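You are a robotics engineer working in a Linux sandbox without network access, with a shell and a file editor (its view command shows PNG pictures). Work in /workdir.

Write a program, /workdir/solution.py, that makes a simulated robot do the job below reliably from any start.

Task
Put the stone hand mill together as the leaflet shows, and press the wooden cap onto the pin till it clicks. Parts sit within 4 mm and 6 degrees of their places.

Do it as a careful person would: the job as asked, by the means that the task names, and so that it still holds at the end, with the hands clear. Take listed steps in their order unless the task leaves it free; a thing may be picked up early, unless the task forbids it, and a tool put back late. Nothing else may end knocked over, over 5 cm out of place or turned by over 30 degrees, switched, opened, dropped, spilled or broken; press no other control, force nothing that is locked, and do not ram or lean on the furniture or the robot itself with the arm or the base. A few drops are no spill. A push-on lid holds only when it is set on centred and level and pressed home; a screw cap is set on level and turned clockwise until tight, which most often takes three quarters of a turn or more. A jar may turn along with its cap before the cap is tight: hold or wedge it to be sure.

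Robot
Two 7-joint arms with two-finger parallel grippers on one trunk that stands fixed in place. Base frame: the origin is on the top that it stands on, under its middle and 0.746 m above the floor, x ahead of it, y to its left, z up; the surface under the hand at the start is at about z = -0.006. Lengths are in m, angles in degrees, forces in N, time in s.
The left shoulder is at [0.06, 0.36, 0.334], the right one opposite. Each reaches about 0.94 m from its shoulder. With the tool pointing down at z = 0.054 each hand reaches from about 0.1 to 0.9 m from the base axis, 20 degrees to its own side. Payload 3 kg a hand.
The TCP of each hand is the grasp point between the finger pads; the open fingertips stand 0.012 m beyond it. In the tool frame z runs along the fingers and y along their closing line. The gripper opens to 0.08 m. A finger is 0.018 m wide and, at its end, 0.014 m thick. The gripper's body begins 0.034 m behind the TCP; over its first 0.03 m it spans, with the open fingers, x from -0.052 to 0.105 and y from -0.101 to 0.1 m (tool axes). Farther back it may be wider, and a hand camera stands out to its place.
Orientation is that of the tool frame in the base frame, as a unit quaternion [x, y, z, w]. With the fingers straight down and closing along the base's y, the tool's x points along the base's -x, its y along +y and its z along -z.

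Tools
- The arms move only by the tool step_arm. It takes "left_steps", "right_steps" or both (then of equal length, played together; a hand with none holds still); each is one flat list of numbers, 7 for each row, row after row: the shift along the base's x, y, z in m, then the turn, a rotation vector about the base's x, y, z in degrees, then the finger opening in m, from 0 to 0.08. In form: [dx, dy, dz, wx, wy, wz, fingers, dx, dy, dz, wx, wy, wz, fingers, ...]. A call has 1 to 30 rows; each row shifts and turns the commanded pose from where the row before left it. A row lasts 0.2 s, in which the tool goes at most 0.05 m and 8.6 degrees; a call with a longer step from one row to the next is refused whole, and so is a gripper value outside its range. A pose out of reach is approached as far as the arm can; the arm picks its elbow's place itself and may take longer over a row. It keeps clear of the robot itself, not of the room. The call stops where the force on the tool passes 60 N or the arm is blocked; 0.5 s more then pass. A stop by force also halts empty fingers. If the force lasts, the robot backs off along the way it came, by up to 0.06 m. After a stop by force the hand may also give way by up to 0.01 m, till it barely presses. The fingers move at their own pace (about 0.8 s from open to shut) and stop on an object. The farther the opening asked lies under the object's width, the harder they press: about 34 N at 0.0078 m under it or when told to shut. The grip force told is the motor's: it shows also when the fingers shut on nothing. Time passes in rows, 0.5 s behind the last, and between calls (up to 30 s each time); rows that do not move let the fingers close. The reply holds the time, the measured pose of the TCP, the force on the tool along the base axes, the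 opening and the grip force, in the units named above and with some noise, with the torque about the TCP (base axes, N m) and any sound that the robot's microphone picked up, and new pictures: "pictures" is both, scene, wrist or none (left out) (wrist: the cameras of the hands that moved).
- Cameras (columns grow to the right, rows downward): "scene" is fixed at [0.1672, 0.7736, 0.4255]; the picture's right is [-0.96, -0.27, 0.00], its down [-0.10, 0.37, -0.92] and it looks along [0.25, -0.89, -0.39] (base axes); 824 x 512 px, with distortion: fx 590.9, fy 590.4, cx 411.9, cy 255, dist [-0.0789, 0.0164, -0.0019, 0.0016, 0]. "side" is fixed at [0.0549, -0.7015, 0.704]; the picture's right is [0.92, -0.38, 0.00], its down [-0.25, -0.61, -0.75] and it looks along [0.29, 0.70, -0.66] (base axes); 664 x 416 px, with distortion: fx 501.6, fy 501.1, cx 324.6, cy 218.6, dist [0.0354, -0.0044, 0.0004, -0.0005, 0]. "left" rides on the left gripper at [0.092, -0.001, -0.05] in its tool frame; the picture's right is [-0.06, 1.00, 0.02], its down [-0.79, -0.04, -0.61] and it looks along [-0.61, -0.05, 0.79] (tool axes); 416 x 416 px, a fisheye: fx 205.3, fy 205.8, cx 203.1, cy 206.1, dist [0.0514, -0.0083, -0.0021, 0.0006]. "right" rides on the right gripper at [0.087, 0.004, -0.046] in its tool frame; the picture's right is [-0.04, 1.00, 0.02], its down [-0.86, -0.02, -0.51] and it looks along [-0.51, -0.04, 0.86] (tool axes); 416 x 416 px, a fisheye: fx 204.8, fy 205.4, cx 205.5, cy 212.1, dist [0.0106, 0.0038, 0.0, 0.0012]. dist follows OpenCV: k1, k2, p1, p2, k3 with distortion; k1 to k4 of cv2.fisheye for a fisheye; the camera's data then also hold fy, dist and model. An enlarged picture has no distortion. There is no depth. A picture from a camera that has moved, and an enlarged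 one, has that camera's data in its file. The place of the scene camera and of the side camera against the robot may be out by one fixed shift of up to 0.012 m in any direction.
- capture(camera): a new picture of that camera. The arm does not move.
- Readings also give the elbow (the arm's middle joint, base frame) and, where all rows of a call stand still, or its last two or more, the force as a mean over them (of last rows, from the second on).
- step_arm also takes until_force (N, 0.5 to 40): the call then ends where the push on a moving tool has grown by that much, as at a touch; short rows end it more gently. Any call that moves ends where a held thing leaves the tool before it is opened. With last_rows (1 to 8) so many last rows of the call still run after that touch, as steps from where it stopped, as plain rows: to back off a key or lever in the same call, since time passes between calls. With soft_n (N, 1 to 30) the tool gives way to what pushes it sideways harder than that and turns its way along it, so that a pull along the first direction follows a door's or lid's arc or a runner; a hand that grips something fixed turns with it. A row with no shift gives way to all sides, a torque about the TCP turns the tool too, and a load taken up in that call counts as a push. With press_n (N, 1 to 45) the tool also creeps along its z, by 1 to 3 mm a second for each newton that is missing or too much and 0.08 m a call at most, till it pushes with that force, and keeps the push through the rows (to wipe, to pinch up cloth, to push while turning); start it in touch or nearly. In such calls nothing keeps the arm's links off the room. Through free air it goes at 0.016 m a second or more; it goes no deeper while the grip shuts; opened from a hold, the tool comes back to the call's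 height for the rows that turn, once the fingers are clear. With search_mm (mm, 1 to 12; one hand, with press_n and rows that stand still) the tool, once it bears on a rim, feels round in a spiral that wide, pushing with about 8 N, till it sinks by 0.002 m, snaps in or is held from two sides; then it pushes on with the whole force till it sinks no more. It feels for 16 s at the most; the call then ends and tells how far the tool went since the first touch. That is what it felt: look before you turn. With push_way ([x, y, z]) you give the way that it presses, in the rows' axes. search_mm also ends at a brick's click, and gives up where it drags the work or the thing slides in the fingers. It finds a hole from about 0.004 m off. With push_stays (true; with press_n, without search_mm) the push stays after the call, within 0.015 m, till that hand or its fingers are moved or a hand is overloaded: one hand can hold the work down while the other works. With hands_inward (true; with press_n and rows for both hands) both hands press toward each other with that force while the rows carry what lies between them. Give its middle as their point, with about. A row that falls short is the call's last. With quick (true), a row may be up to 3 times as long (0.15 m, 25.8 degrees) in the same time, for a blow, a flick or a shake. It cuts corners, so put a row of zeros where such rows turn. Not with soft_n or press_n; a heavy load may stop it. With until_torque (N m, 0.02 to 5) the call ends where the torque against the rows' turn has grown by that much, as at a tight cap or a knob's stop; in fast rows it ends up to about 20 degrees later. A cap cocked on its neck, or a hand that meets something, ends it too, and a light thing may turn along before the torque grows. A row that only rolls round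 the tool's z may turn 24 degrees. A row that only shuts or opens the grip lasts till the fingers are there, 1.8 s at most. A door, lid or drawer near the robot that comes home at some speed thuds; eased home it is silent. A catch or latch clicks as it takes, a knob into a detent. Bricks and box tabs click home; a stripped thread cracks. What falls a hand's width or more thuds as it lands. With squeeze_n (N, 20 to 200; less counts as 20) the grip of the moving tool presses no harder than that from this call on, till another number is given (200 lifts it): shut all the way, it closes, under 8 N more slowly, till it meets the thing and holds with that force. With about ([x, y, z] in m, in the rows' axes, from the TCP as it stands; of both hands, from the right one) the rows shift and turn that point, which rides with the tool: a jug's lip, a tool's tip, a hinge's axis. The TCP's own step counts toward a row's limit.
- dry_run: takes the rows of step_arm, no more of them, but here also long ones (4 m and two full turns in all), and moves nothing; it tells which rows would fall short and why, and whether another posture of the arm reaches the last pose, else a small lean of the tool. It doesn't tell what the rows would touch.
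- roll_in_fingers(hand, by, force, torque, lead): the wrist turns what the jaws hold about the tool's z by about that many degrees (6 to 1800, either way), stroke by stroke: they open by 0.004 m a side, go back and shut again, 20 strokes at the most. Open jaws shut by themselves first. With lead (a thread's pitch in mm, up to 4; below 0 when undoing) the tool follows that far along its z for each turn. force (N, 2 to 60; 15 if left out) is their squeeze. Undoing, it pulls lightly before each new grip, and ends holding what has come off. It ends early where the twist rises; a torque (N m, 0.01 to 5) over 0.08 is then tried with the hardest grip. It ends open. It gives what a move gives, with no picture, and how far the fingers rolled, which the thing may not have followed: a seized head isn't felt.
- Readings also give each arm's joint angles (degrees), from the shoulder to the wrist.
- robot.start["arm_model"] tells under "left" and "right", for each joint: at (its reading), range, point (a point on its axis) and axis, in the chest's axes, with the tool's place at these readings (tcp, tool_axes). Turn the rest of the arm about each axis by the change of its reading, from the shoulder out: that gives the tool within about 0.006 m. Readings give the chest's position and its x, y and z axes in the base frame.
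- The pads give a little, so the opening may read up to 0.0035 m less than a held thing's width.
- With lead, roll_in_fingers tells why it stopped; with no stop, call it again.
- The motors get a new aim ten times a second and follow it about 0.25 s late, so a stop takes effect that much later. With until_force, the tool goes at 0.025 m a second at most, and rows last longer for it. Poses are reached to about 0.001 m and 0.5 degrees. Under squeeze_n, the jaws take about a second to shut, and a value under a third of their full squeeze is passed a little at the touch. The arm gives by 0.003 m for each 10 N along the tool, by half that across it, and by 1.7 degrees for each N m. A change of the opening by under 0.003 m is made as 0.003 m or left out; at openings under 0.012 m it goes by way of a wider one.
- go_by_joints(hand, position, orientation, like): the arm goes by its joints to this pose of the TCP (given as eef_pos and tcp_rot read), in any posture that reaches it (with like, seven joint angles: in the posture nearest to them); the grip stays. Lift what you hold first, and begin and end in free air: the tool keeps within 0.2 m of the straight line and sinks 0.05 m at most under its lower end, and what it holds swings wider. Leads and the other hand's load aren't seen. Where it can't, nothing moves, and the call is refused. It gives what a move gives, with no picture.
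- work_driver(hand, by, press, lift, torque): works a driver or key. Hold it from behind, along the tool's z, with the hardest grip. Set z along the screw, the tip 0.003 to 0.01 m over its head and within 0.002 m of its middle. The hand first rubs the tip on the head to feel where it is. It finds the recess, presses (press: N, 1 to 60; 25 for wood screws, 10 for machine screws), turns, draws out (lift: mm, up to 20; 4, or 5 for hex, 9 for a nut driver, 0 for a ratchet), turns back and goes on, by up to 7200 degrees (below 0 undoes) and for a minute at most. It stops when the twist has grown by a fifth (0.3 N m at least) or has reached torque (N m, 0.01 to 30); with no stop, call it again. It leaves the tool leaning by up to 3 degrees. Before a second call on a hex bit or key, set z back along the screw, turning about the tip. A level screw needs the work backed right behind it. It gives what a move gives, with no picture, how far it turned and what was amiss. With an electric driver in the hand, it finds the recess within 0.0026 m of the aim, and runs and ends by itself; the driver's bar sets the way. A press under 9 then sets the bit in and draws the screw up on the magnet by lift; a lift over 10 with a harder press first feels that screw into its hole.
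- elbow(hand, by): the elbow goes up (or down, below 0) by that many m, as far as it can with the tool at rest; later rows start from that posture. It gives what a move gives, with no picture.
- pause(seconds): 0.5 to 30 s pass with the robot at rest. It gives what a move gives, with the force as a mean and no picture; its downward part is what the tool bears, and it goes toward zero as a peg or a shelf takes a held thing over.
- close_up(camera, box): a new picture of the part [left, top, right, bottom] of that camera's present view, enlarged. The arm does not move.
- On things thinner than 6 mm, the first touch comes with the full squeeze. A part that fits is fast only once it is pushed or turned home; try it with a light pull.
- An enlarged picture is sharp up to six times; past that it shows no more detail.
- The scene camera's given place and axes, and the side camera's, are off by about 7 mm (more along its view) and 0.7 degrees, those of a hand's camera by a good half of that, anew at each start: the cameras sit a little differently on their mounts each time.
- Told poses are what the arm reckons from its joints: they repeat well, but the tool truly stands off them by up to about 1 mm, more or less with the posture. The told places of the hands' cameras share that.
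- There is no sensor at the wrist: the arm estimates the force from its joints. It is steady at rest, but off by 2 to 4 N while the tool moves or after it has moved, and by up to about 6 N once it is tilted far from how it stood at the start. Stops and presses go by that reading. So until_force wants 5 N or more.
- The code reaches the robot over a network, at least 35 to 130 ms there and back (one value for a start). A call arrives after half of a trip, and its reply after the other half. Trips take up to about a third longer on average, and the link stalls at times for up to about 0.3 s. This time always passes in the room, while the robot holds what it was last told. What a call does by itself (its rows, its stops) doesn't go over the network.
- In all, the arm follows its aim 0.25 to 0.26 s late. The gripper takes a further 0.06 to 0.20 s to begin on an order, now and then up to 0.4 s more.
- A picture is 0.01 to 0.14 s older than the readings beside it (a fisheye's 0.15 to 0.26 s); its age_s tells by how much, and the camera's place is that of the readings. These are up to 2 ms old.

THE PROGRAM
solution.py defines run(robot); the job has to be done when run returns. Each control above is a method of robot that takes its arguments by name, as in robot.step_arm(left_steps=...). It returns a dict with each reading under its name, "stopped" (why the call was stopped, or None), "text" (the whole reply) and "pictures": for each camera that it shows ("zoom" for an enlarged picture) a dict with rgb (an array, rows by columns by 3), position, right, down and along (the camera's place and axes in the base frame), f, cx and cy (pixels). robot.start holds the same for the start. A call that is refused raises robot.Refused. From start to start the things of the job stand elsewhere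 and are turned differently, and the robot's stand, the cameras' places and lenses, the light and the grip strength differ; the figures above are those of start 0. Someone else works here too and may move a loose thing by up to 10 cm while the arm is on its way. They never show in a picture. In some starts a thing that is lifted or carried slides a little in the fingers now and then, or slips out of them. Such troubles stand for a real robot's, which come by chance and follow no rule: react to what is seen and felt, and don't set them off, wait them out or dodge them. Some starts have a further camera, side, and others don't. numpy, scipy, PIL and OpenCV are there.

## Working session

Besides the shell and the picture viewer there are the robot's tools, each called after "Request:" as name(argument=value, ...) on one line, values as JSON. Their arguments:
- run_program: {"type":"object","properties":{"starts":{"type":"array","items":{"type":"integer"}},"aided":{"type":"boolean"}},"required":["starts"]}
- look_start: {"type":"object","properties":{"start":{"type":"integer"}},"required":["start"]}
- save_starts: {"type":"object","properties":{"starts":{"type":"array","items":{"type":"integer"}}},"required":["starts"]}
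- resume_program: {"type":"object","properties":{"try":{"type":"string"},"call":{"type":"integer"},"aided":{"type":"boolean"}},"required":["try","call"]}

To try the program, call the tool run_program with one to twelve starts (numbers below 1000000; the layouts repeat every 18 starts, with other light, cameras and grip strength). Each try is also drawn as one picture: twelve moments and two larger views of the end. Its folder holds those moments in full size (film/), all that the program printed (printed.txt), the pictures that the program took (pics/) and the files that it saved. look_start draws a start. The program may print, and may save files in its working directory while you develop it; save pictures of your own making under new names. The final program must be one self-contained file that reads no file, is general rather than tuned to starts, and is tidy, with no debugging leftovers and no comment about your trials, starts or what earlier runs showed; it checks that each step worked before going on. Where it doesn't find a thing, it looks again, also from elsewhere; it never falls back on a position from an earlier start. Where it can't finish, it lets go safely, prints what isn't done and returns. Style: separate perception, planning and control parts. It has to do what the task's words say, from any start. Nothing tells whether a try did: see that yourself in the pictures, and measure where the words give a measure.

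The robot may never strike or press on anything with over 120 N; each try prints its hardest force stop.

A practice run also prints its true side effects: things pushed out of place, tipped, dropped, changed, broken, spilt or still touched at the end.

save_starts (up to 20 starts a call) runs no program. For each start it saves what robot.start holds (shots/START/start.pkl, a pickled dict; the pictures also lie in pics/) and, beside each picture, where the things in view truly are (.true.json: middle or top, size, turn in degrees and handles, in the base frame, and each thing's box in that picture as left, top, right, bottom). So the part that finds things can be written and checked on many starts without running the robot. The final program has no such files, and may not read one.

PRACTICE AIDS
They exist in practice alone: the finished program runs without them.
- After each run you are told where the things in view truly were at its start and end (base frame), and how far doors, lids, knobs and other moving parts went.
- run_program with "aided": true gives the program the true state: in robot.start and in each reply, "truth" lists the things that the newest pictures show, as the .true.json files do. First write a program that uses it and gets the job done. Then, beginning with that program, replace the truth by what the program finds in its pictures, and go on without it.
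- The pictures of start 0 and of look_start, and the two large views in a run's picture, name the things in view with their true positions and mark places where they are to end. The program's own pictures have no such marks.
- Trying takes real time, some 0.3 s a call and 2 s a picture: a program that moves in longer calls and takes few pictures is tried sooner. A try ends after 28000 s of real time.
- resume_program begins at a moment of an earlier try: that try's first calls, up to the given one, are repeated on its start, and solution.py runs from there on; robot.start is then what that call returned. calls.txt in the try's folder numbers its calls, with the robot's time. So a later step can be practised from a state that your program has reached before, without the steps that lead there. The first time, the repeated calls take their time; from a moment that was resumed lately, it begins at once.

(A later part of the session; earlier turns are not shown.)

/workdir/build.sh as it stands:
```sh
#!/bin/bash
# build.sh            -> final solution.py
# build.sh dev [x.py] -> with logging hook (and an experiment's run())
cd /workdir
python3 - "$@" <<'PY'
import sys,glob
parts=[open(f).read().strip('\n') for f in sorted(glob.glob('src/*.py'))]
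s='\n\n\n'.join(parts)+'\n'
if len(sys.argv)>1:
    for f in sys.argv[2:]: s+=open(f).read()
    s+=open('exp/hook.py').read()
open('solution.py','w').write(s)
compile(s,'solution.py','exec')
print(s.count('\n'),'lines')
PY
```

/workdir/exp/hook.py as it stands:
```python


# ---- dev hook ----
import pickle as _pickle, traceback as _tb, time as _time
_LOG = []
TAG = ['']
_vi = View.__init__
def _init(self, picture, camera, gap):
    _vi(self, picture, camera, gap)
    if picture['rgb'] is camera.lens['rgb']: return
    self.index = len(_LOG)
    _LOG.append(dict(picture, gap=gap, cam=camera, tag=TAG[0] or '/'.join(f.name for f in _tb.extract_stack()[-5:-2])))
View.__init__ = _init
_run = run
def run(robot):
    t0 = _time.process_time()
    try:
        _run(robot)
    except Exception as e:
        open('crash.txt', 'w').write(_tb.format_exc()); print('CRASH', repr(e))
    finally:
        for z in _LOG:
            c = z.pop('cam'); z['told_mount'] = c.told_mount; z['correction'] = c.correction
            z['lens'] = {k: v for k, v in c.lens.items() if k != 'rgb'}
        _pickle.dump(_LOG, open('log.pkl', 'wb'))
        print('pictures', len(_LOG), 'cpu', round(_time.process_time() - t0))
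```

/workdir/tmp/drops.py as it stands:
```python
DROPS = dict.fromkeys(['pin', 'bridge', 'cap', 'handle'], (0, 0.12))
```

```bash
cd /workdir && cat src/e_control.py
```

```text
# ======================================================================================
# Control
# ======================================================================================

ROW_TIME = 0.2
MOST_ROWS = 30
HOVER = 0.035
FREE_SPEED, CARRY_SPEED, NEAR_SPEED, TOUCH_SPEED = 0.2, 0.12, 0.04, 0.008

# What each arm looks for at first on its half of the table; what is missed is sought on both halves.
FIRST_SOUGHT = {"left": ["stone"], "right": ["handle", "bridge", "pin", "cap"]}


class Trouble(Exception):
    """Something did not go as planned."""


def paced(path, speed):
    """Poses along the path, one for each row, that start and end gently."""
    turn_speed = min(38, 320 * speed)
    legs = [max(length(origin(b) - origin(a)) / speed, length(turn_between(a, b)) / turn_speed, 1e-6)
            for a, b in zip(path, path[1:])]
    times = np.cumsum([0, *legs])
    ramp = int(np.ceil(speed / NEAR_SPEED))
    count = int(np.ceil(times[-1] / ROW_TIME)) + ramp - 1
    steps = np.minimum(np.minimum(np.arange(count), np.arange(count)[::-1]) + 1, ramp)
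    poses = []
    for place in np.interp(np.cumsum(steps) / steps.sum() * times[-1], times, np.arange(len(path))):
        i = min(int(place), len(path) - 2)
        poses.append(blend(path[i], path[i + 1], place - i))
    return poses


class Arm:
    """One arm with its gripper and camera.

    pose is measured, command is the pose that it hunts round; load is the held part, in the tool frame."""

    def __init__(self, robot, side):
        self.robot, self.side = robot, side
        self.heard_click = False
        self.read(robot.start)
        self.command, self.opening = self.pose, WIDE_OPEN
        self.load, self.load_gap = None, 0.0
        self.camera = HandCamera(robot.capture(camera=side)["pictures"][side], self.pose)
        model = robot.start["arm_model"][side]
        self.limb = Limb(np.add(robot.start["chest position"], model["point"][0]), model, self.camera)

    def read(self, reply):
        self.pose = shift(reply[f"{self.side}_eef_pos"])
        self.pose[:3, :3] = Rotation.from_quat(reply[f"{self.side}_tcp_rot"]).as_matrix()
        self.gap = reply[f"{self.side}_finger_gap"]
        self.posture = np.array(reply[f"{self.side}_joint angles"])
        self.reply = reply

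    def steps(self, poses):
        return {f"{self.side}_steps": [float(value) for a, b in zip([self.command, *poses], poses)
                                       for value in (*(origin(b) - origin(a)), *turn_between(a, b), self.opening)]}

    def order(self, control, goal, **arguments):
        """Give the robot an order that is to bring the hand to the goal, and take in its reply."""
        self.read(control(**arguments))
        self.heard_click |= bool(re.search(r"heard:.*(snap|click)", self.reply["text"]))
        on_course = goal is not None and not self.reply["stopped"] and self.is_at(goal, 2 * MM)
        self.command = blend(goal, self.pose, 0.35) if on_course else self.pose
        if self.load and self.gap < self.load_gap / 2:
            kind, self.load = self.load.kind, None
            raise Trouble(f"the {kind} slipped out of the fingers")

    def play(self, poses, **options):
        self.order(self.robot.step_arm, None if "press_n" in options else poses[-1], **self.steps(poses), **options)

    def swing(self, postures):
        """Go through the postures by the joints, or by rows where that is refused. Tells whether the way was free."""
        for posture in joint_line(postures, 45):
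            pose = self.limb.tool(posture)
            try:
                self.order(self.robot.go_by_joints, pose, hand=self.side, position=origin(pose).tolist(),
                           orientation=Rotation.from_matrix(pose[:3, :3]).as_quat().tolist(), like=posture.tolist())
            except self.robot.Refused:
                self.follow([self.limb.tool(step) for step in joint_line([self.posture, posture], 5)], CARRY_SPEED)
            if self.reply["stopped"] or not self.is_at(pose, 0.01):
                return False
        return True

    def follow(self, path, speed, **options):
        """Go along the path. Tells whether the arm came to its end without being stopped."""
        poses = paced([self.command, *path], speed)
        for first in range(0, len(poses), MOST_ROWS):
            self.play(poses[first:first + MOST_ROWS], **options)
            if self.reply["stopped"]:
                return False
        return True

    def is_at(self, pose, tolerance):
        return (length(origin(pose) - origin(self.pose)) < tolerance
                and length(turn_between(self.pose, pose)) < tolerance / MM)

    def approach(self, pose, speed):
        return self.is_at(pose, 2 * MM) or self.follow([pose], speed)

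    def glide(self, pose):
        """Make a short move through free air."""
        if not self.follow([pose], NEAR_SPEED):
            raise Trouble(f"the {self.side} arm was stopped")

    def creep(self, path, force=8):
        """Go slowly along the path, till something is touched. Tells whether the way was free."""
        return self.follow(path, TOUCH_SPEED, until_force=force)

    def rise(self, height, speed=NEAR_SPEED):
        """Go straight up. After a push the arm first has to unbend, and so it may take two goes."""
        goal = shift(height * Z) @ self.command
        if self.follow([goal], speed) and not self.is_at(goal, 2 * MM):
            self.follow([goal], speed)

    def stay(self, rows, **options):
        self.play([self.command] * rows, **options)

    def set_fingers(self, opening):
        if opening != self.opening:
            self.opening = min(opening, WIDE_OPEN)
            self.stay(2)

    def carried(self):
        """Points on the fingers and their load, in the tool frame."""
        fingers = finger_points(round(max(self.gap, self.opening), 3))
        return np.concatenate([fingers, self.load.surface()]) if self.load else fingers

    def come_to_rest(self):
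        """Wait till the hand stands still: a picture is older than the pose that is told with it."""
        for _ in range(5):
            before = self.pose
            self.read(self.robot.pause(seconds=0.5))
            if self.is_at(before, 0.25 * MM):
                return

    def look(self, points=None, margin=0.01):
        """The camera's whole picture, or an enlarged one of the points."""
        self.come_to_rest()
        if points is None:
            picture = self.robot.capture(camera=self.side)["pictures"][self.side]
        else:
            box = self.camera.frame(self.pose, points, margin)
            picture = self.robot.close_up(camera=self.side, box=box)["pictures"]["zoom"]
        return View(picture, self.camera, self.gap)


class Crew:
    """The two arms: one works while the other waits high above the table."""

    def __init__(self, robot):
        self.arms = {side: Arm(robot, side) for side in ("right", "left")}
        self.limbs = {side: arm.limb for side, arm in self.arms.items()}
        self.scene = Scene([limb.shoulder for limb in self.limbs.values()],
                           np.mean([arm.pose[1, 3] for arm in self.arms.values()]))
        self.working = None

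    def heard_click(self):
        return any(arm.heard_click for arm in self.arms.values())

    def raise_hands(self):
        for arm in self.arms.values():
            points = apply(arm.pose, np.concatenate([arm.limb.body(arm.posture), arm.carried()]))
            arm.approach(shift(max(self.scene.free_height - points[:, 2].min(), 0) * Z) @ arm.pose, CARRY_SPEED)

    def move(self, arm, goal, sink=0.0):
        """Take the arm to a pose in free air, from which it is to sink further. Tells whether there was a way."""
        speed, points = CARRY_SPEED if arm.load else FREE_SPEED, np.concatenate([arm.limb.hand, arm.carried()])
        if length((apply(goal, points) - apply(arm.pose, points))[:, :2]).max() < 0.045 and (goal[2, 3] > arm.pose[2, 3] - 0.01):
            free = arm.follow([goal], speed)
        else:
            postures = crossing(self.scene, arm.limb, arm.posture, goal, arm.carried(), sink)
            if postures is None:
                return False
            arm.limb.barred.append(goal)
            free = (arm.approach(arm.limb.tool(postures[0]), speed) and arm.swing([arm.posture, *postures[1:]])
                    and arm.approach(goal, speed))
            arm.limb.barred.pop()
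        if not free or not arm.is_at(goal, 5 * MM):
            arm.limb.barred.append(goal)
            raise Trouble(f"the {arm.side} arm was stopped on its way")
        return True

    def park(self, arm):
        """Take the arm up and out of the other's way."""
        spot = arm.limb.shoulder + 0.25 * Z
        spot[1] = np.clip(spot[1], self.scene.midline - 0.39, self.scene.midline + 0.39)
        for ahead in (0.38, 0.34, 0.42):
            pose = shift(spot + ahead * X) @ FINGERS_DOWN
            if arm.is_at(pose, 5 * MM) or self.move(arm, pose):
                return

    def call(self, arm):
        if self.working is not arm:
            self.park(next(other for other in self.arms.values() if other is not arm))
            self.working = arm

    def travel(self, arm, goal, sink=0.0):
        self.call(arm)
        return self.move(arm, goal, sink)

    def nearest_first(self, point):
        """The arms in the order in which they suit a place, with a liking for the one at work."""
        return sorted(self.arms.values(),
                      key=lambda arm: max(length((point - arm.limb.shoulder)[:2]), 0.58) - 0.02 * (arm is self.working))


class Scout:
    """Carries the cameras about and keeps the scene up to date."""

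    def __init__(self, crew):
        self.crew, self.scene = crew, crew.scene
        self.surveys = itertools.count()

    def aim(self, arm, target, distance, twist, pitch, rise=0.25):
        arm.set_fingers(WIDE_OPEN)
        poses = viewpoints(self.scene, arm.limb, target, distance, twist, pitch, rise)
        return any(self.crew.travel(arm, pose) for pose in itertools.islice(poses, 4))

    def calibrate(self, arm, height_known):
        """Calibrate the arm's camera on the base. Returns the views and the height of the base's face."""
        face, mirror = self.scene.things["base"].on_axis(BED_HEIGHT), np.sign(arm.limb.shoulder[1])
        wishes = [(0.25, 0, 0), (0.16, 70, 0), (0.17, 0, 28), (0.19, 0, -20), (0.16, -60, 0), (0.17, -120, 10)]
        views = [arm.look(face[None], 0.085) for distance, twist, pitch in wishes
                 if self.aim(arm, face, distance, mirror * twist, pitch)]
        height = calibrate(arm.camera, views, face, 0.047, height_known) if len(views) >= 4 else None
        if height is None:
            raise Trouble(f"the {arm.side} camera's views of the base do not agree")
        return views, height

    def find_base(self, arm):
        """Find the base and the leaflet from above, and take the mill's size and the table's height."""
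        scene, views = self.scene, []
        for offsets in ((0.12, -0.12), (-0.3, 0, 0.3)):
            views += [arm.look() for offset in offsets
                      if self.aim(arm, np.array([0.3, scene.midline + offset, scene.table]), 0.42, 0, 15)]
            found = overview(views, scene.spots())
            if found:
                break
        else:
            raise Trouble("the base and the leaflet are not to be seen")
        scene.add(*found)
        scene.midline = scene.things["base"].middle[1]
        close, height = self.calibrate(arm, False)
        scene.table = height - BED_HEIGHT * MM
        scene.add(*overview(views, scene.spots()))
        base = measure_base(np.array([*scene.things["base"].middle[:2], height]), close)
        if base.score < RECOGNISED:
            raise Trouble("the base could not be measured")
        scene.add(base)
        scene.table, scene.scale = base.pose[2, 3], base.scale

    def survey(self, arm):
        """Pictures of the arm's half of the table; each survey is taken from somewhat other places."""
        base, mirror = origin(self.scene.things["base"].pose), np.sign(arm.limb.shoulder[1])
        nudge = 0.025 * np.sin(next(self.surveys) // 2 * np.array([2.1, 4.2, 0]))
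        offsets = [(-0.05, 0.05), (0.06, 0.05), (0.06, 0.2), (-0.05, 0.2), (-0.05, 0.35), (0.06, 0.35)]
        return [arm.look() for x, y in offsets
                if self.aim(arm, np.array([base[0] + x, self.scene.midline + mirror * y, base[2]]) + nudge,
                            0.28, 0, 20)]

    def close_views(self, subjects, margin):
        """For each subject, given as points: its enlarged pictures from two sides or more."""
        target, sides = (subjects[0].min(0) + subjects[0].max(0)) / 2, []
        for arm, twists in itertools.product(self.crew.nearest_first(target), [(75, 0, -75), (125, 38, -38, -125)]):
            way = -1 if (arm.posture * arm.limb.signs)[6] > 0 else 1
            sides += [[arm.look(points, margin) for points in subjects] for twist in twists
                      if self.aim(arm, target, 0.17, way * twist, 0, 0.08)]
            if len(sides) >= 2:
                return list(zip(*sides))
        return [() for _ in subjects]

    def inspect(self, guess):
        """What a close look shows where a thing is thought to be."""
        return identify(guess, self.close_views([guess.surface()], 0.014)[0], self.scene.others(guess.kind))

    def search(self, kind, views):
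        """Look closely at the likeliest places that a survey shows. Tells whether the thing was found."""
        scene, found = self.scene, []
        spots = scene.spots() if kind == "base" else scene.resting_spots()
        for guess in candidates(kind, [scene.scale], spots, views, scene.others(kind), 4):
            found = best_first([*found, self.inspect(guess)])
            if found[0].score > CERTAIN:
                break
        if not found or found[0].score < RECOGNISED:
            return False
        scene.add(found[0])
        return True

    def look_over(self, arm, kinds):
        """Survey the arm's half of the table for its board and these things. Tells whether all were found."""
        scene, views = self.scene, self.survey(arm)
        half = scene.spots()[(scene.spots()[:, 1] - scene.midline) * arm.limb.shoulder[1] > 0]
        scene.add(*find_board(views, half, scene.scale, scene.others("board", "rack")))
        return all([self.search(kind, views) for kind in kinds])

    def take_stock(self):
        """Calibrate both cameras and find the things on the table."""
        first, second = sorted(self.crew.arms.values(), key=lambda arm: abs(arm.limb.shoulder[1] - self.scene.midline))
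        self.find_base(first)
        self.look_over(first, FIRST_SOUGHT[first.side])
        self.calibrate(second, True)
        self.look_over(second, FIRST_SOUGHT[second.side])
        for arm in (second, first):
            missing = [kind for kind in SEATS if kind not in self.scene.things]
            if missing:
                self.look_over(arm, missing)

    def locate(self, kind):
        """Find a thing afresh: where it was last seen, or else anywhere on the table."""
        scene = self.scene
        last = scene.things.get(kind)
        if last:
            seen = self.inspect(last)
            if seen.score > (RECOGNISED if length(seen.middle - last.middle) < 3 * MM else CERTAIN):
                scene.add(seen)
                return
        if kind != "base":
            scene.things.pop(kind, None)
        near = last.middle if last else origin(self.crew.working.pose)
        for arm in sorted(self.crew.arms.values(), key=lambda arm: (scene.midline - near[1]) * arm.limb.shoulder[1]):
            if self.look_over(arm, [kind]):
                return
        raise Trouble(f"the {kind} is not to be found")

    def review(self):
        """Measure the base and the parts on it afresh; a part that is no longer there is sought."""
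        def stayed(thing, seen, least):
            return seen.score > (least if length(seen.middle - thing.middle) < 2 * MM else RECOGNISED)

        scene = self.scene
        base, bed = scene.things["base"], Thing("stone", scene.seat("stone"), scene.scale)
        hidden = ["pin"] if scene.is_seated("pin") and scene.is_seated("stone") else []
        mounted = [thing for thing in scene.others(*hidden) if thing.kind in SEATS and scene.is_over_bed(thing)]
        small = [thing for thing in mounted if thing.kind in ("pin", "cap")]
        mill = np.concatenate([thing.surface() for thing in [bed, *mounted]])
        views, *details = self.close_views([mill, *(thing.surface() for thing in small)], 0.025)
        seen = refine(base, views, scene.others("base"))
        if not stayed(base, seen, FAINT):
            self.locate("base")
            moved = shift(scene.things["base"].middle - base.middle)
            scene.add(*(scene.things[kind].moved(moved) for kind in hidden), *(thing.moved(moved) for thing in mounted))
            raise Trouble("the base has moved")
        scene.add(seen)
        scene.add(*(scene.things[kind].at(scene.seat(kind)) for kind in hidden))
        for thing in sorted(mounted, key=lambda thing: -thing.middle[2]):
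            seen = refine(thing, dict(zip(small, details)).get(thing, views), scene.others(thing.kind))
            if stayed(thing, seen, STILL_THERE):
                scene.add(seen)
            else:
                self.locate(thing.kind)
```

```bash
cd /workdir && ./build.sh dev exp/trace.py tmp/drops.py exp/dropper.py
```

```text
2199 lines
```

Request:
run_program(starts=[0,2,5,9], aided=true)

```text
start 0: the program ran to its end; ended at 1160 s after 703 calls; force stops 0; side effects: none; picture: runs/035_start0/film.png
truly, at the start (base frame, m): stone mill base middle [0.261, -0.005, 0.023], turned -85.0 degrees; steel pivot pin middle [0.331, -0.197, 0.036], turned 139.0 degrees; upper millstone middle [0.307, 0.229, 0.019], turned 143.0 degrees; wooden bridge middle [0.407, -0.369, 0.003], turned -65.0 degrees; wooden mill handle middle [0.267, -0.362, 0.039], turned 145.0 degrees; wooden pin cap middle [0.423, -0.252, 0.005], turned -35.0 degrees; hand mill leaflet middle [0.569, -0.028, 0.127], turned -86.0 degrees; beech socket board middle [0.289, -0.243, 0.006], turned -87.0 degrees; square beech board middle [0.271, 0.211, -0.001], turned -92.0 degrees
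truly, at the end (base frame, m): stone mill base middle [0.263, -0.005, 0.023], turned -85.0 degrees; steel pivot pin middle [0.262, -0.005, 0.06], turned 0.0 degrees; upper millstone middle [0.262, -0.005, 0.06], turned 72.0 degrees; wooden bridge middle [0.262, -0.005, 0.074], turned 73.0 degrees; wooden mill handle middle [0.267, -0.362, 0.039], turned 145.0 degrees; wooden pin cap middle [0.341, -0.029, 0.019], turned -124.0 degrees; square beech board middle [0.271, 0.211, -0.001], turned -92.0 degrees; beech socket board middle [0.29, -0.244, 0.006], turned -86.0 degrees; hand mill leaflet middle [0.569, -0.028, 0.127], turned -86.0 degrees
DROP pin 9
Trouble: dropped.
Trouble: there is no way to take hold of the pin.
DROP bridge 50
Trouble: dropped.
DROP cap 18
Trouble: dropped.
Trouble: the cap is not to be found.
Trouble: there is no way to take hold of the cap.
CRASH RuntimeError('gave up')
pictures 176 cpu 331

start 2: the program ran to its end; ended at 408 s after 241 calls; force stops 0; side effects: none; picture: runs/035_start2/film.png
truly, at the start (base frame, m): stone mill base middle [0.313, 0.055, 0.024], turned -93.0 degrees; steel pivot pin middle [0.342, -0.153, 0.038], turned 14.0 degrees; upper millstone middle [0.347, 0.384, 0.018], turned 26.0 degrees; wooden bridge middle [0.218, -0.122, 0.013], turned -3.0 degrees; wooden mill handle middle [0.295, -0.314, 0.042], turned 152.0 degrees; wooden pin cap middle [0.18, -0.175, 0.004], turned -154.0 degrees; hand mill leaflet middle [0.558, 0.044, 0.125], turned -97.0 degrees; square beech board middle [0.334, 0.328, -0.003], turned -87.0 degrees; beech socket board middle [0.304, -0.178, 0.005], turned -85.0 degrees
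truly, at the end (base frame, m): stone mill base middle [0.313, 0.055, 0.024], turned -93.0 degrees; steel pivot pin middle [0.344, -0.064, 0.0], turned 102.0 degrees; upper millstone middle [0.347, 0.384, 0.018], turned 26.0 degrees; wooden bridge middle [0.218, -0.122, 0.013], turned -3.0 degrees; wooden mill handle middle [0.295, -0.314, 0.042], turned 152.0 degrees; wooden pin cap middle [0.18, -0.175, 0.004], turned -154.0 degrees; hand mill leaflet middle [0.558, 0.044, 0.125], turned -97.0 degrees; beech socket board middle [0.304, -0.178, 0.005], turned -85.0 degrees; square beech board middle [0.334, 0.328, -0.003], turned -87.0 degrees
DROP pin 117
Trouble: dropped.
Trouble: there is no way to take hold of the pin.
CRASH RuntimeError('gave up')
pictures 62 cpu 124

start 5: the program ran to its end; ended at 1501 s after 906 calls; force stops 0; side effects: none; picture: runs/035_start5/film.png
truly, at the start (base frame, m): stone mill base middle [0.276, 0.0, 0.028], turned -98.0 degrees; steel pivot pin middle [0.331, -0.194, 0.043], turned 146.0 degrees; upper millstone middle [0.249, 0.266, 0.024], turned 150.0 degrees; wooden bridge middle [0.407, -0.352, 0.008], turned -93.0 degrees; wooden mill handle middle [0.42, -0.226, 0.046], turned 100.0 degrees; wooden pin cap middle [0.345, -0.364, 0.009], turned -66.0 degrees; hand mill leaflet middle [0.53, 0.037, 0.13], turned -83.0 degrees; square beech board middle [0.264, 0.28, 0.002], turned -69.0 degrees
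truly, at the end (base frame, m): stone mill base middle [0.276, 0.0, 0.028], turned -98.0 degrees; steel pivot pin middle [0.276, 0.0, 0.068], turned -169.0 degrees; upper millstone middle [0.275, 0.0, 0.068], turned 74.0 degrees; wooden bridge middle [0.275, 0.0, 0.083], turned -106.0 degrees; wooden mill handle middle [0.42, -0.226, 0.046], turned 100.0 degrees; wooden pin cap middle [0.362, -0.025, 0.023], turned 6.0 degrees; hand mill leaflet middle [0.53, 0.037, 0.13], turned -83.0 degrees; beech socket board middle [0.287, -0.246, 0.01], turned -85.0 degrees; square beech board middle [0.264, 0.28, 0.002], turned -69.0 degrees
DROP pin 32
Trouble: dropped.
Trouble: the bridge slipped out of the fingers.
Trouble: the bridge slipped out of the fingers.
DROP bridge 113
Trouble: dropped.
DROP cap 4
Trouble: dropped.
Trouble: the cap is no longer where it was.
Trouble: the cap is no longer where it was.
Trouble: the cap is no longer where it was.
Trouble: the cap is no longer where it was.
Trouble: there is no way to take hold of the cap.
CRASH RuntimeError('gave up')
pictures 213 cpu 444

start 9: the program ran to its end; ended at 900 s after 570 calls; force stops 0; side effects: none; picture: runs/035_start9/film.png
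truly, at the start (base frame, m): stone mill base middle [0.318, -0.003, 0.024], turned -79.0 degrees; steel pivot pin middle [0.367, -0.19, 0.039], turned 170.0 degrees; upper millstone middle [0.304, 0.253, 0.019], turned 149.0 degrees; wooden bridge middle [0.252, -0.366, 0.003], turned -167.0 degrees; wooden mill handle middle [0.394, -0.211, 0.053], turned -43.0 degrees; wooden pin cap middle [0.363, -0.377, 0.005], turned -162.0 degrees; hand mill leaflet middle [0.6, -0.007, 0.126], turned -91.0 degrees; beech socket board middle [0.315, -0.234, 0.006], turned -94.0 degrees; square beech board middle [0.282, 0.261, -0.002], turned -111.0 degrees
truly, at the end (base frame, m): stone mill base middle [0.318, -0.003, 0.024], turned -79.0 degrees; steel pivot pin middle [0.318, -0.003, 0.065], turned 158.0 degrees; upper millstone middle [0.318, -0.002, 0.065], turned 49.0 degrees; wooden bridge middle [0.318, -0.003, 0.08], turned 49.0 degrees; wooden mill handle middle [0.394, -0.211, 0.053], turned -43.0 degrees; wooden pin cap middle [0.304, 0.085, 0.02], turned -21.0 degrees; beech socket board middle [0.315, -0.234, 0.006], turned -94.0 degrees; hand mill leaflet middle [0.6, -0.007, 0.126], turned -91.0 degrees; square beech board middle [0.282, 0.262, -0.002], turned -111.0 degrees
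DROP pin 36
Trouble: dropped.
DROP bridge 7
Trouble: dropped.
DROP cap 25
Trouble: dropped.
Trouble: there is no way to take hold of the cap.
CRASH RuntimeError('gave up')
pictures 138 cpu 228
```

View /workdir/runs/035_start9/film.png

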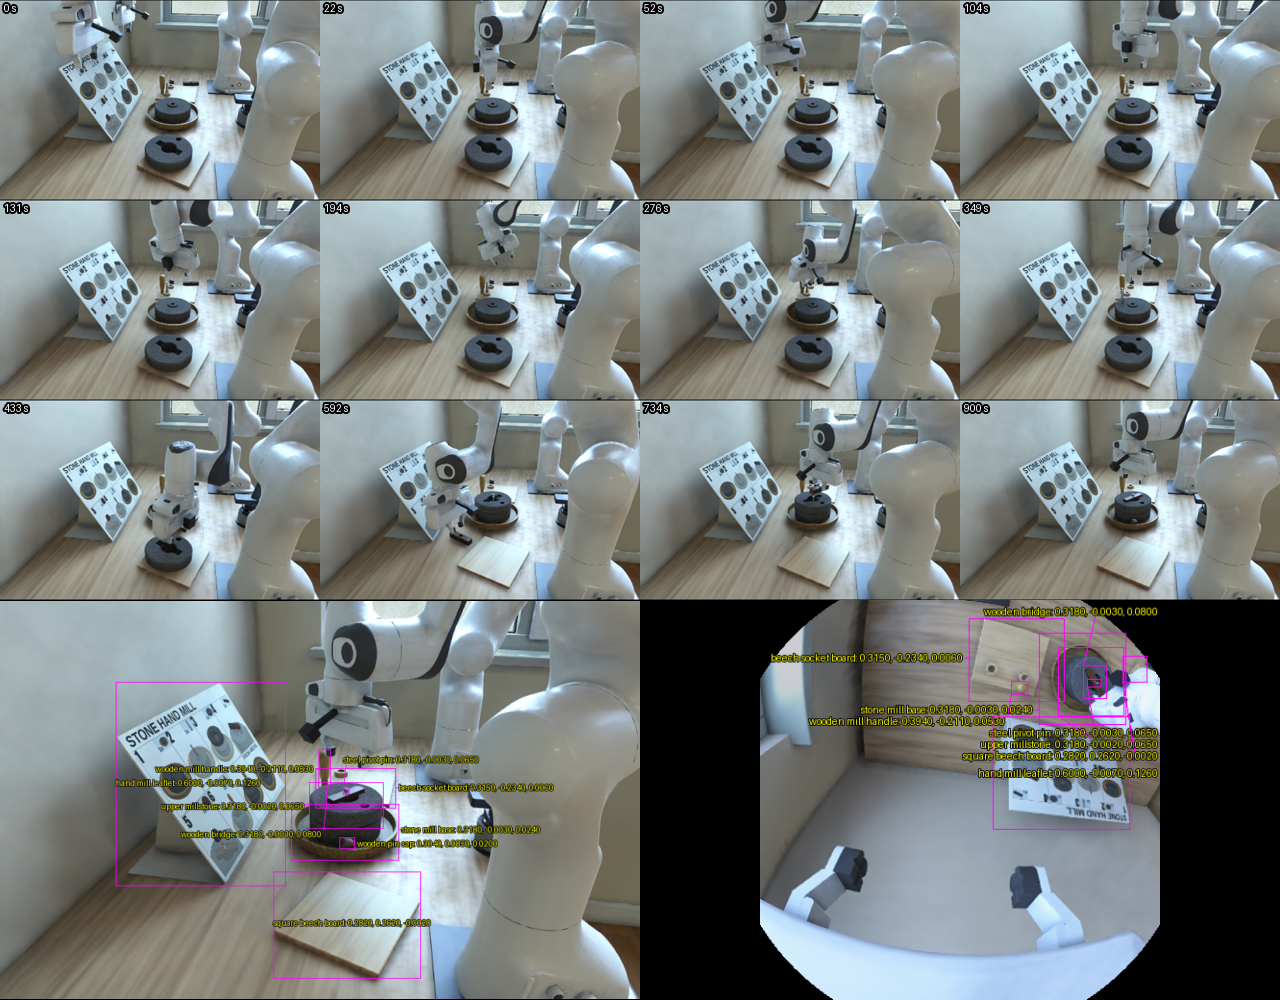

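```bash
cd /workdir && cat src/a_geometry.py
```

```text
"""Assemble the stone hand mill: pin, upper stone, bridge, cap (pressed till it clicks), handle.

Geometry:   poses, and the shapes of the parts and of the hand.
Perception: finds those shapes in the hand cameras' pictures and calibrates the cameras.
Planning:   chooses viewpoints, grips and routes that keep clear of everything.
Control:    drives the arms and carries out the steps, checking each one.

Poses are 4 x 4 matrices in the base frame, in metres. Shapes are written in millimetres
for a mill of nominal size; the size of the mill at hand is measured on its base.
"""
import heapq
import itertools
import re
from dataclasses import dataclass, replace
from functools import cached_property, lru_cache

import cv2
import numpy as np
from scipy.optimize import least_squares
from scipy.spatial.transform import Rotation

# ======================================================================================
# Geometry
# ======================================================================================

MM = 0.001
X, Y, Z = np.eye(3)


def unit(v):
    return v / np.maximum(np.linalg.norm(v, axis=-1, keepdims=True), 1e-12)


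def length(v):
    return np.linalg.norm(v, axis=-1)


def dot(a, b):
    return (a * b).sum(-1, keepdims=True)


def shift(v):
    pose = np.eye(4)
    pose[:3, 3] = v
    return pose


def turn(degrees):
    """The pose that turns by a rotation vector."""
    pose = np.eye(4)
    pose[:3, :3] = cv2.Rodrigues(np.radians(np.asarray(degrees, float)))[0]
    return pose


def turn_about(point, degrees):
    return shift(point) @ turn(degrees) @ shift(-point)


def inverse(pose):
    return np.linalg.inv(pose)


def origin(pose):
    return pose[:3, 3]


def axis(pose):
    return pose[:3, 2]


def apply(pose, points):
    return points @ pose[:3, :3].T + pose[:3, 3]


def to_local(pose, points):
    return (points - pose[:3, 3]) @ pose[:3, :3]


def turn_between(start, end):
    return Rotation.from_matrix(end[:3, :3] @ start[:3, :3].T).as_rotvec(degrees=True)


def blend(start, end, part):
    """The pose that lies this part of the way from start to end."""
    turned = turn_about(origin(start), part * turn_between(start, end)) @ start
    return shift(part * (origin(end) - origin(start))) @ turned


def angle_between(a, b):
    return np.degrees(np.arccos(np.clip(unit(a) @ unit(b), -1, 1)))


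def swing(a, b):
    """The shortest rotation vector that takes direction a to direction b."""
    normal = np.cross(a, b)
    if length(normal) < 1e-9:
        normal = np.cross(a, Y if abs(a[1]) < 0.9 else X)
    return unit(normal) * angle_between(a, b)


def heading(v):
    return np.degrees(np.arctan2(v[1], v[0]))


def wrap(degrees):
    return (degrees + 180) % 360 - 180


FINGERS_DOWN = turn(180 * Y)


def lattice(xs, ys, zs):
    return np.array(list(itertools.product(xs, ys, zs)), float)


def span_of(half, step):
    return np.linspace(-half, half, 2 * round(half / step) + 1)


def box_distance(points, low, high):
    outside = np.maximum(low - points, points - high)
    return length(np.maximum(outside, 0)) + np.minimum(outside.max(-1), 0)


def box_surface(low, high, spacing):
    points = lattice(*(np.linspace(a, b, int(np.ceil((b - a) / spacing)) + 1) for a, b in zip(low, high)))
    return points[box_distance(points, low, high) > -1e-9]


def straight_edge(start, end, normal_a, normal_b, spacing):
    """Edge samples: each is a point, a tangent and the normals of the two faces."""
    start, end = np.array(start, float), np.array(end, float)
    count = max(2, round(length(end - start) / spacing))
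    return np.array([[start + (end - start) * (i + 0.5) / count, unit(end - start), normal_a, normal_b]
                     for i in range(count)])


def round_edge(centre, radius, normal_a, normal_b, spacing):
    """Edge samples on a level circle; the normals are given as (outward, upward)."""
    count = max(16, round(2 * np.pi * radius / spacing))
    angles = np.arange(count) * 2 * np.pi / count
    out = np.outer(np.cos(angles), X) + np.outer(np.sin(angles), Y)
    return np.stack([centre + radius * out, np.cross(Z, out),
                     normal_a[0] * out + normal_a[1] * Z, normal_b[0] * out + normal_b[1] * Z], 1)


def ring(centre, radius):
    return round_edge(centre, radius, (0, 1), (0, 1), radius / 4)[:, 0]


class Shape:
    """A solid that stands on its origin, with z up. Sharp edges show even inside its outline."""

    def __init__(self, radius, height):
        self.radius, self.height = radius, height
        self.edges, self.sharp = np.zeros((0, 4, 3)), np.zeros(0, bool)

    def add_edge(self, samples, sharp=True):
        self.edges = np.concatenate([self.edges, samples])
        self.sharp = np.concatenate([self.sharp, np.full(len(samples), sharp)])

    def outline(self, eye):
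        """Points and tangents of the lines that face the eye."""
        facing = np.einsum("nij,nj->ni", self.edges[:, 2:], eye - self.edges[:, 0]) > 0
        shown = (facing[:, 0] != facing[:, 1]) | (self.sharp & facing[:, 0])
        return self.edges[shown, 0], self.edges[shown, 1]

    @cached_property
    def core(self):
        """Points spread through the solid."""
        across = np.linspace(-self.radius, self.radius, 17)
        points = lattice(across, across, np.linspace(0.05, 0.95, 8) * self.height)
        return points[self.distance(points) < 0]


class Block(Shape):
    def __init__(self, size, spacing, bore=0.0):
        super().__init__(np.hypot(size[0], size[1]) / 2, size[2])
        self.low = np.array([-size[0] / 2, -size[1] / 2, 0])
        self.high, self.bore = self.low + size, bore
        self.surface = box_surface(self.low, self.high, 2 * spacing)
        for i, a, b in itertools.product(range(3), (-1, 1), (-1, 1)):
            along, first, second = np.roll(np.eye(3), -i, 0)
            middle = (self.low + self.high + (a * first + b * second) * size) / 2
            half = along * size / 2
            self.add_edge(straight_edge(middle - half, middle + half, a * first, b * second, spacing), False)
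        if bore:
            self.add_edge(round_edge(0 * Z, bore, (0, -1), (0, -1), spacing / 2))
            self.add_edge(round_edge(size[2] * Z, bore, (0, 1), (0, 1), spacing / 2))

    def distance(self, points):
        solid = box_distance(points, self.low, self.high)
        return np.maximum(solid, self.bore - length(points[..., :2])) if self.bore else solid


class Turned(Shape):
    """A solid of revolution. Its profile of (radius, height) corners runs up the outer side."""

    def __init__(self, profile, spacing, sharp=()):
        self.corners = np.array(profile, float)
        super().__init__(*self.corners.max(0))
        self.sides = np.roll(self.corners, -1, 0) - self.corners
        normals = unit(self.sides)[:, ::-1] * [1, -1]
        flanks = []
        for i, (corner, side) in enumerate(zip(self.corners, self.sides)):
            if corner[0] > 0:
                ring_spacing = min(spacing, max(corner[0] / 8, 1.0))
                self.add_edge(round_edge(corner[1] * Z, corner[0], normals[i - 1], normals[i], ring_spacing),
                              i in sharp)
            if side[1] > 0:
                count = max(1, round(length(side) / spacing))
                flanks += [[*(corner + side * (k + 0.5) / count), *normals[i]] for k in range(count)]
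        self.flanks = np.array(flanks)
        rings = [*self.corners[self.corners[:, 0] > 0], *self.flanks[::3, :2]]
        self.surface = np.concatenate([round_edge(z * Z, r, (0, 1), (0, 1), 5.0)[:, 0] for r, z in rings])

    def outline(self, eye):
        points, tangents = ([part] for part in super().outline(eye))
        r, z, outward, upward = self.flanks.T
        cosine = (r * outward - upward * (eye[2] - z)) / (outward * max(np.hypot(*eye[:2]), 1e-6))
        grazed = np.abs(cosine) < 1
        r, z, outward, upward = self.flanks[grazed].T
        for sign in (-1, 1):
            angle = np.arctan2(eye[1], eye[0]) + sign * np.arccos(cosine[grazed])
            c, s = np.cos(angle), np.sin(angle)
            points.append(np.array([r * c, r * s, z]).T)
            tangents.append(np.array([-upward * c, -upward * s, outward]).T)
        return np.concatenate(points), np.concatenate(tangents)

    def distance(self, points):
        r = np.hypot(points[..., 0], points[..., 1])[..., None] - self.corners[:, 0]
        z = points[..., 2:] - self.corners[:, 1]
        dr, dz = self.sides.T
        along = np.clip((r * dr + z * dz) / (dr * dr + dz * dz), 0, 1)
        on_axis = (self.corners[:, 0] == 0) & (dr == 0)
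        gap = np.hypot(r - along * dr, z - along * dz)[..., ~on_axis].min(-1)
        crossed = ((z < 0) != (z < dz)) & ((r * dz < z * dr) == (dz > 0)) & ~on_axis
        return np.where(crossed.sum(-1) % 2, -gap, gap)


STONE_RADIUS, STONE_HEIGHT, EYE_RADIUS = 69.9, 30.0, 22.8
SLOT_HALF_LENGTH, SLOT_HALF_WIDTH, SLOT_DEPTH = 42.9, 10.9, 10.0
HANDLE_OFFSET, HANDLE_HOLE_RADIUS, HANDLE_HOLE_DEPTH = 50.0, 8.5, 22.0
TRAY_FLOOR, BORE_FLOOR, BED_HEIGHT, BOSS_HEIGHT = 12.0, 34.0, 52.0, 58.0
PIN_SHOULDER, PIN_LENGTH = 56.6, 65.6
BRIDGE_SIZE = (82.3, 19.7, 17.7)
BOARD_SIZE = (180.0, 180.0, 10.0)


class Runner(Turned):
    """The upper stone: its slot runs along x and its handle hole lies on +y."""

    def __init__(self):
        r, h, eye = STONE_RADIUS, STONE_HEIGHT, EYE_RADIUS
        super().__init__([(eye, 0), (r - 0.8, 0), (r, 2), (r, h - 4.4), (r - 4.4, h), (eye + 2, h), (eye, h - 2.4)],
                         4.0, sharp=(3, 4, 6))
        self.slot_low = np.array([-SLOT_HALF_LENGTH, -SLOT_HALF_WIDTH, h - SLOT_DEPTH])
        self.slot_high = np.array([SLOT_HALF_LENGTH, SLOT_HALF_WIDTH, 2 * h])
        kept = box_distance(self.edges[:, 0], self.slot_low, self.slot_high) > 0
        self.edges, self.sharp = self.edges[kept], self.sharp[kept]
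        for a, b in itertools.product((-1, 1), repeat=2):
            corner = (a * SLOT_HALF_LENGTH, b * SLOT_HALF_WIDTH, h)
            self.add_edge(straight_edge((a * eye, corner[1], h), corner, Z, Z, 1.2))
            self.add_edge(straight_edge((corner[0], 0, h), corner, Z, Z, 1.2))
        self.add_edge(round_edge(HANDLE_OFFSET * Y + h * Z, HANDLE_HOLE_RADIUS, (0, 1), (0, 1), 0.9))

    def distance(self, points):
        slot = box_distance(points, self.slot_low, self.slot_high)
        hole = np.hypot(points[..., 0], points[..., 1] - HANDLE_OFFSET) - HANDLE_HOLE_RADIUS
        return np.maximum(super().distance(points), -np.minimum(slot, hole))


class Rack(Block):
    """The board that carries two sockets."""

    def __init__(self):
        super().__init__(BOARD_SIZE, 6.0)
        self.socket = Turned([(8.4, 0), (15, 0), (15, 14), (8.4, 14)], 3.0)
        self.places = np.array([[-45, 45, BOARD_SIZE[2]], [45, 45, BOARD_SIZE[2]]])
        for place, (radius, height) in itertools.product(self.places, self.socket.corners[2:]):
            self.add_edge(round_edge(place + height * Z, radius, (0, 1), (0, 1), 3.0))

    def distance(self, points):
        sockets = [self.socket.distance(points - place) for place in self.places]
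        return np.min([super().distance(points), *sockets], 0)


class Easel(Shape):
    """The leaflet on its stand: its foot runs along y and it leans back toward +x."""

    def __init__(self, width=420.0, slope=300.0, lean=np.radians(30), depth=193.0):
        super().__init__(np.hypot(width / 2, depth), slope * np.cos(lean) + 5)
        top, half = slope * np.array([np.sin(lean), 0, np.cos(lean)]), width / 2 * Y
        self.normal = np.array([-np.cos(lean), 0, np.sin(lean)])
        self.low, self.high = -half, half + depth * X + self.height * Z
        self.surface = np.array([-half, half, top - half, top + half])
        for start, end in ((-half, half), (top - half, top + half), (-half, top - half), (half, top + half)):
            self.add_edge(straight_edge(start + 3 * Z, end + 3 * Z, self.normal, -self.normal, 8.0))

    def distance(self, points):
        return np.maximum(box_distance(points, self.low, self.high), points @ self.normal)


SHAPES = {
    "base": Turned([(0, 0), (94.4, 0), (105, 28), (99, 28), (94, TRAY_FLOOR), (STONE_RADIUS, TRAY_FLOOR),
                    (STONE_RADIUS, BED_HEIGHT - 2), (STONE_RADIUS - 2, BED_HEIGHT), (22.2, BED_HEIGHT),
                    (18, BOSS_HEIGHT), (8.4, BOSS_HEIGHT), (7.5, BOSS_HEIGHT - 1), (7.5, BORE_FLOOR),
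                    (0, BORE_FLOOR)], 5.0, sharp=(2, 3, 5, 7, 9, 10, 11)),
    "stone": Runner(),
    "pin": Turned([(0, 0), (6, 0), (7, 1), (7, 28), (5, 30), (5, PIN_SHOULDER - 0.5), (4, PIN_SHOULDER),
                   (4, PIN_LENGTH - 1.3), (2.8, PIN_LENGTH), (0, PIN_LENGTH)], 1.2, sharp=(3, 4, 5, 7)),
    "bridge": Block(BRIDGE_SIZE, 2.0, bore=5.9),
    "cap": Turned([(0, 0), (12.5, 0), (13, 2), (13, 14), (11, 19), (6.2, 22), (0, 22)], 1.0),
    "handle": Turned([(0, 0), (6.8, 0), (8, 1.5), (8, 24), (10.5, 24), (11.5, 30), (13.5, 70),
                      (12, 86), (9.4, 89.3), (4.7, 92), (0, 92)], 1.5),
    "board": Block(BOARD_SIZE, 6.0),
    "rack": Rack(),
    "leaflet": Easel(),
}


@dataclass(frozen=True, eq=False)
class Thing:
    """A shape at a pose; score tells how well the pictures bear it out, from 0 to 1."""
    kind: str
    pose: np.ndarray
    scale: float = 1.0
    score: float = 0.0

    @property
    def shape(self):
        return SHAPES[self.kind]

    @property
    def mm(self):
        return self.scale * MM

    @property
    def middle(self):
        return self.on_axis(self.shape.height / 2)

    @property
    def extent(self):
        return np.hypot(self.shape.radius, self.shape.height / 2) * self.mm

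    @property
    def tilt(self):
        return angle_between(axis(self.pose), Z)

    def on_axis(self, height):
        return apply(self.pose, height * self.mm * Z)

    def at(self, pose):
        return replace(self, pose=pose)

    def moved(self, motion):
        return self.at(motion @ self.pose)

    def surface(self):
        return apply(self.pose, self.shape.surface * self.mm)

    def distance(self, points):
        return self.shape.distance(to_local(self.pose, points) / self.mm) * self.mm

    def outline(self, eye):
        points, tangents = self.shape.outline(to_local(self.pose, eye) / self.mm)
        return apply(self.pose, points * self.mm), tangents @ self.pose[:3, :3].T

    def overlap(self, others):
        """The share of the thing that lies inside the others."""
        core = apply(self.pose, self.shape.core * self.mm)
        return sum(np.mean(other.distance(core) < -MM) for other in others)

    def set_down(self, spot):
        """The thing in the same attitude, resting with its middle over spot."""
        foot = np.array([*self.middle[:2], self.surface()[:, 2].min()])
        return self.moved(shift(spot - foot))


FINGERTIP, PAD_WIDTH, WIDE_OPEN = 12 * MM, 18 * MM, 80 * MM


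def finger_boxes(gap):
    """The fingers in the tool frame, as boxes (frame, low corner, high corner)."""
    boxes = []
    for side in (0, 180):
        pad = turn(side * Z) @ shift(gap / 2 * Y)
        shank = pad @ shift(np.array([0, 12, -5]) * MM) @ turn(30 * X)
        boxes += [(pad, (-9, 0, -5.5), (9, 15, 12)), (shank, (-10, -4, -22), (10, 4, 0)),
                  (pad, (-10.5, 12, -36), (10.5, 27, -23))]
    return [(frame, np.array(low) * MM, np.array(high) * MM) for frame, low, high in boxes]


PALM_BOX = (np.eye(4), np.array([-23, -103, -112]) * MM, np.array([23, 103, -34]) * MM)


@lru_cache(maxsize=None)
def finger_points(gap):
    return np.concatenate([apply(frame, box_surface(low, high, 4.5 * MM))
                           for frame, low, high in finger_boxes(gap)])


def points_on(*boxes):
    """Points on boxes that are given as (low corner, high corner, spacing), in millimetres."""
    return np.concatenate([box_surface(np.array(low), np.array(high), step) for low, high, step in boxes]) * MM


def hand_points():
    """Points on the palm, its plug and the flange, in the tool frame."""
    return points_on((PALM_BOX[1] / MM, PALM_BOX[2] / MM, 11), ((-53, -19, -88), (-28, 19, -48), 11),
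                     ((-48, -85, -165), (48, 85, -112), 25), ((-50, -50, -290), (50, 50, -165), 25))


def wrist_points():
    """Points on the wrist and the forearm; the wrist's hinge runs along y and the forearm comes from -z."""
    drum = [ring(y * Z, radius) for y, radius in ((-60, 20), (-35, 48), (20, 52), (75, 52), (105, 40), (125, 15))]
    strut = [ring(80 * Y - z * Z, 35) for z in (60, 120)]
    return np.concatenate([apply(turn(-90 * X), np.concatenate(drum)), *strut])[::2] * MM


def camera_points(camera):
    return points_on((camera / MM - (14, 16, 30), camera / MM + (24, 16, 6), 10), ((23, -7, -100), (85, 7, -68), 14))
```

```bash
cd /workdir && grep -h "slipped" runs/0[2-3]*_start*/printed.txt | sort | uniq -c; grep -c "slipped" runs/0[2-3]*_start*/printed.txt | grep -v ":0"; ls -d runs/0[2-3]*_start* | wc -l; grep -v " ask " runs/035_start9/trace.txt | tail -42 | cut -c1-200
```

```text
      6 Trouble: the bridge slipped out of the fingers.
      3 Trouble: the pin slipped out of the fingers.
     14 Trouble: the stone slipped out of the fingers.
runs/022_start23/printed.txt:2
runs/022_start25/printed.txt:1
runs/029_start62/printed.txt:1
runs/029_start68/printed.txt:1
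runs/030_start62/printed.txt:8
runs/030_start68/printed.txt:1
runs/030_start73/printed.txt:2
runs/030_start76/printed.txt:1
runs/034_start62/printed.txt:1
runs/034_start78/printed.txt:2
runs/034_start80/printed.txt:1
runs/035_start5/printed.txt:2
52
[731s c467 p112]   track pin([318.5  -2.7  65.1] y2 t0.0 q0.90) 0.2s
[731s c467 p112] > sees_load left
[731s c469 p113]   find_held bridge([293.6  -2.4 125. ] y49 t179.7 q0.89) 0.2s
[742s c471 p113] > release left
[746s c474 p113] > review
[756s c484 p116]   refine base([318.6  -3.2  24.5] y2 t0.0 q0.71) 1.6s
[756s c484 p116]   refine bridge([317.7  -2.6  80.8] y48 t175.3 q0.68) 1.1s
[756s c484 p116]   refine stone([318.   -2.1  65.7] y49 t0.2 q0.75) 2.5s
[756s c484 p116] > advance cap
[756s c484 p116]   choose Plan(right cost 1.7 grip 0.6 lean 11>11 final -> cap([318.6  -3.2 102.3] y62 t0.0 q0.90)) 0.7s
[756s c484 p116] > grasp right cap([ 363.3 -376.9    5.6] y1 t0.3 q0.90)
[774s c492 p117]   track cap([ 363.2 -376.6    5.3] y-0 t0.3 q0.82) 0.1s
[781s c496 p118]   track cap([ 363.3 -376.6    5.2] y1 t0.3 q0.87) 0.1s
[784s c497 p118] > lift right
[786s c499 p118] > sees_load right
[786s c502 p119]   find_held cap([ 364.6 -376.2   34.6] y1 t0.3 q0.86) 0.1s
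[786s c502 p119] > insert right cap([318.6  -3.2 102.3] y62 t0.0 q0.90)
[794s c505 p119] DROP cap [-24.5   5.1   0. ]
[796s c506 p119] !! dropped
[796s c506 p119] > locate cap
[796s c506 p119] > look_over left
[796s c506 p119] > survey left
[820s c529 p125]   candidates board([267.  252.8  -1.1] y69 t0.0 q0.41) 3.8s
[820s c529 p125]   candidates board([282.  258.8  -1.7] y69 t0.0 q0.64) 1.7s
[820s c529 p125]   find_board board([282.  258.8  -1.7] y69 t0.0 q0.64) 6.1s
[820s c529 p125] > search cap
[820s c529 p125]   candidates cap([303.   87.8  18.2] y120 t90.0 q0.57) cap([ 357.  -269.2   18.2] y60 t90.0 q0.54) cap([ 141.  -278.2    7.5] y180 t90.0 q0.47) cap([231.    3.8  18.2] y180 t90.0 q0.4
[844s c540 p128]   identify cap([304.2  84.6  20.7] y-56 t107.9 q0.87) 6.1s
[844s c540 p128] > review
[862s c551 p131]   refine base([318.4  -3.2  24.5] y1 t0.0 q0.74) 1.5s
[862s c551 p131]   refine bridge([317.8  -2.6  80.6] y49 t176.9 q0.69) 1.0s
[862s c551 p131]   refine stone([317.7  -2.1  65.8] y49 t0.2 q0.76) 2.4s
[862s c551 p131] > advance cap
[862s c551 p131] !! there is no way to take hold of the cap
[862s c551 p131] > locate cap
[883s c561 p134]   identify cap([304.2  84.5  20.5] y-57 t107.8 q0.89) 6.3s
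[883s c561 p134] > review
[898s c570 p137]   refine base([318.5  -3.1  24.5] y2 t0.0 q0.74) 1.5s
[898s c570 p137]   refine bridge([318.2  -2.4  80.6] y49 t179.0 q0.70) 1.1s
[898s c570 p137]   refine stone([317.8  -2.   65.9] y49 t0.1 q0.75) 2.4s
[898s c570 p137] > advance cap
[898s c570 p137] !! there is no way to take hold of the cap
```

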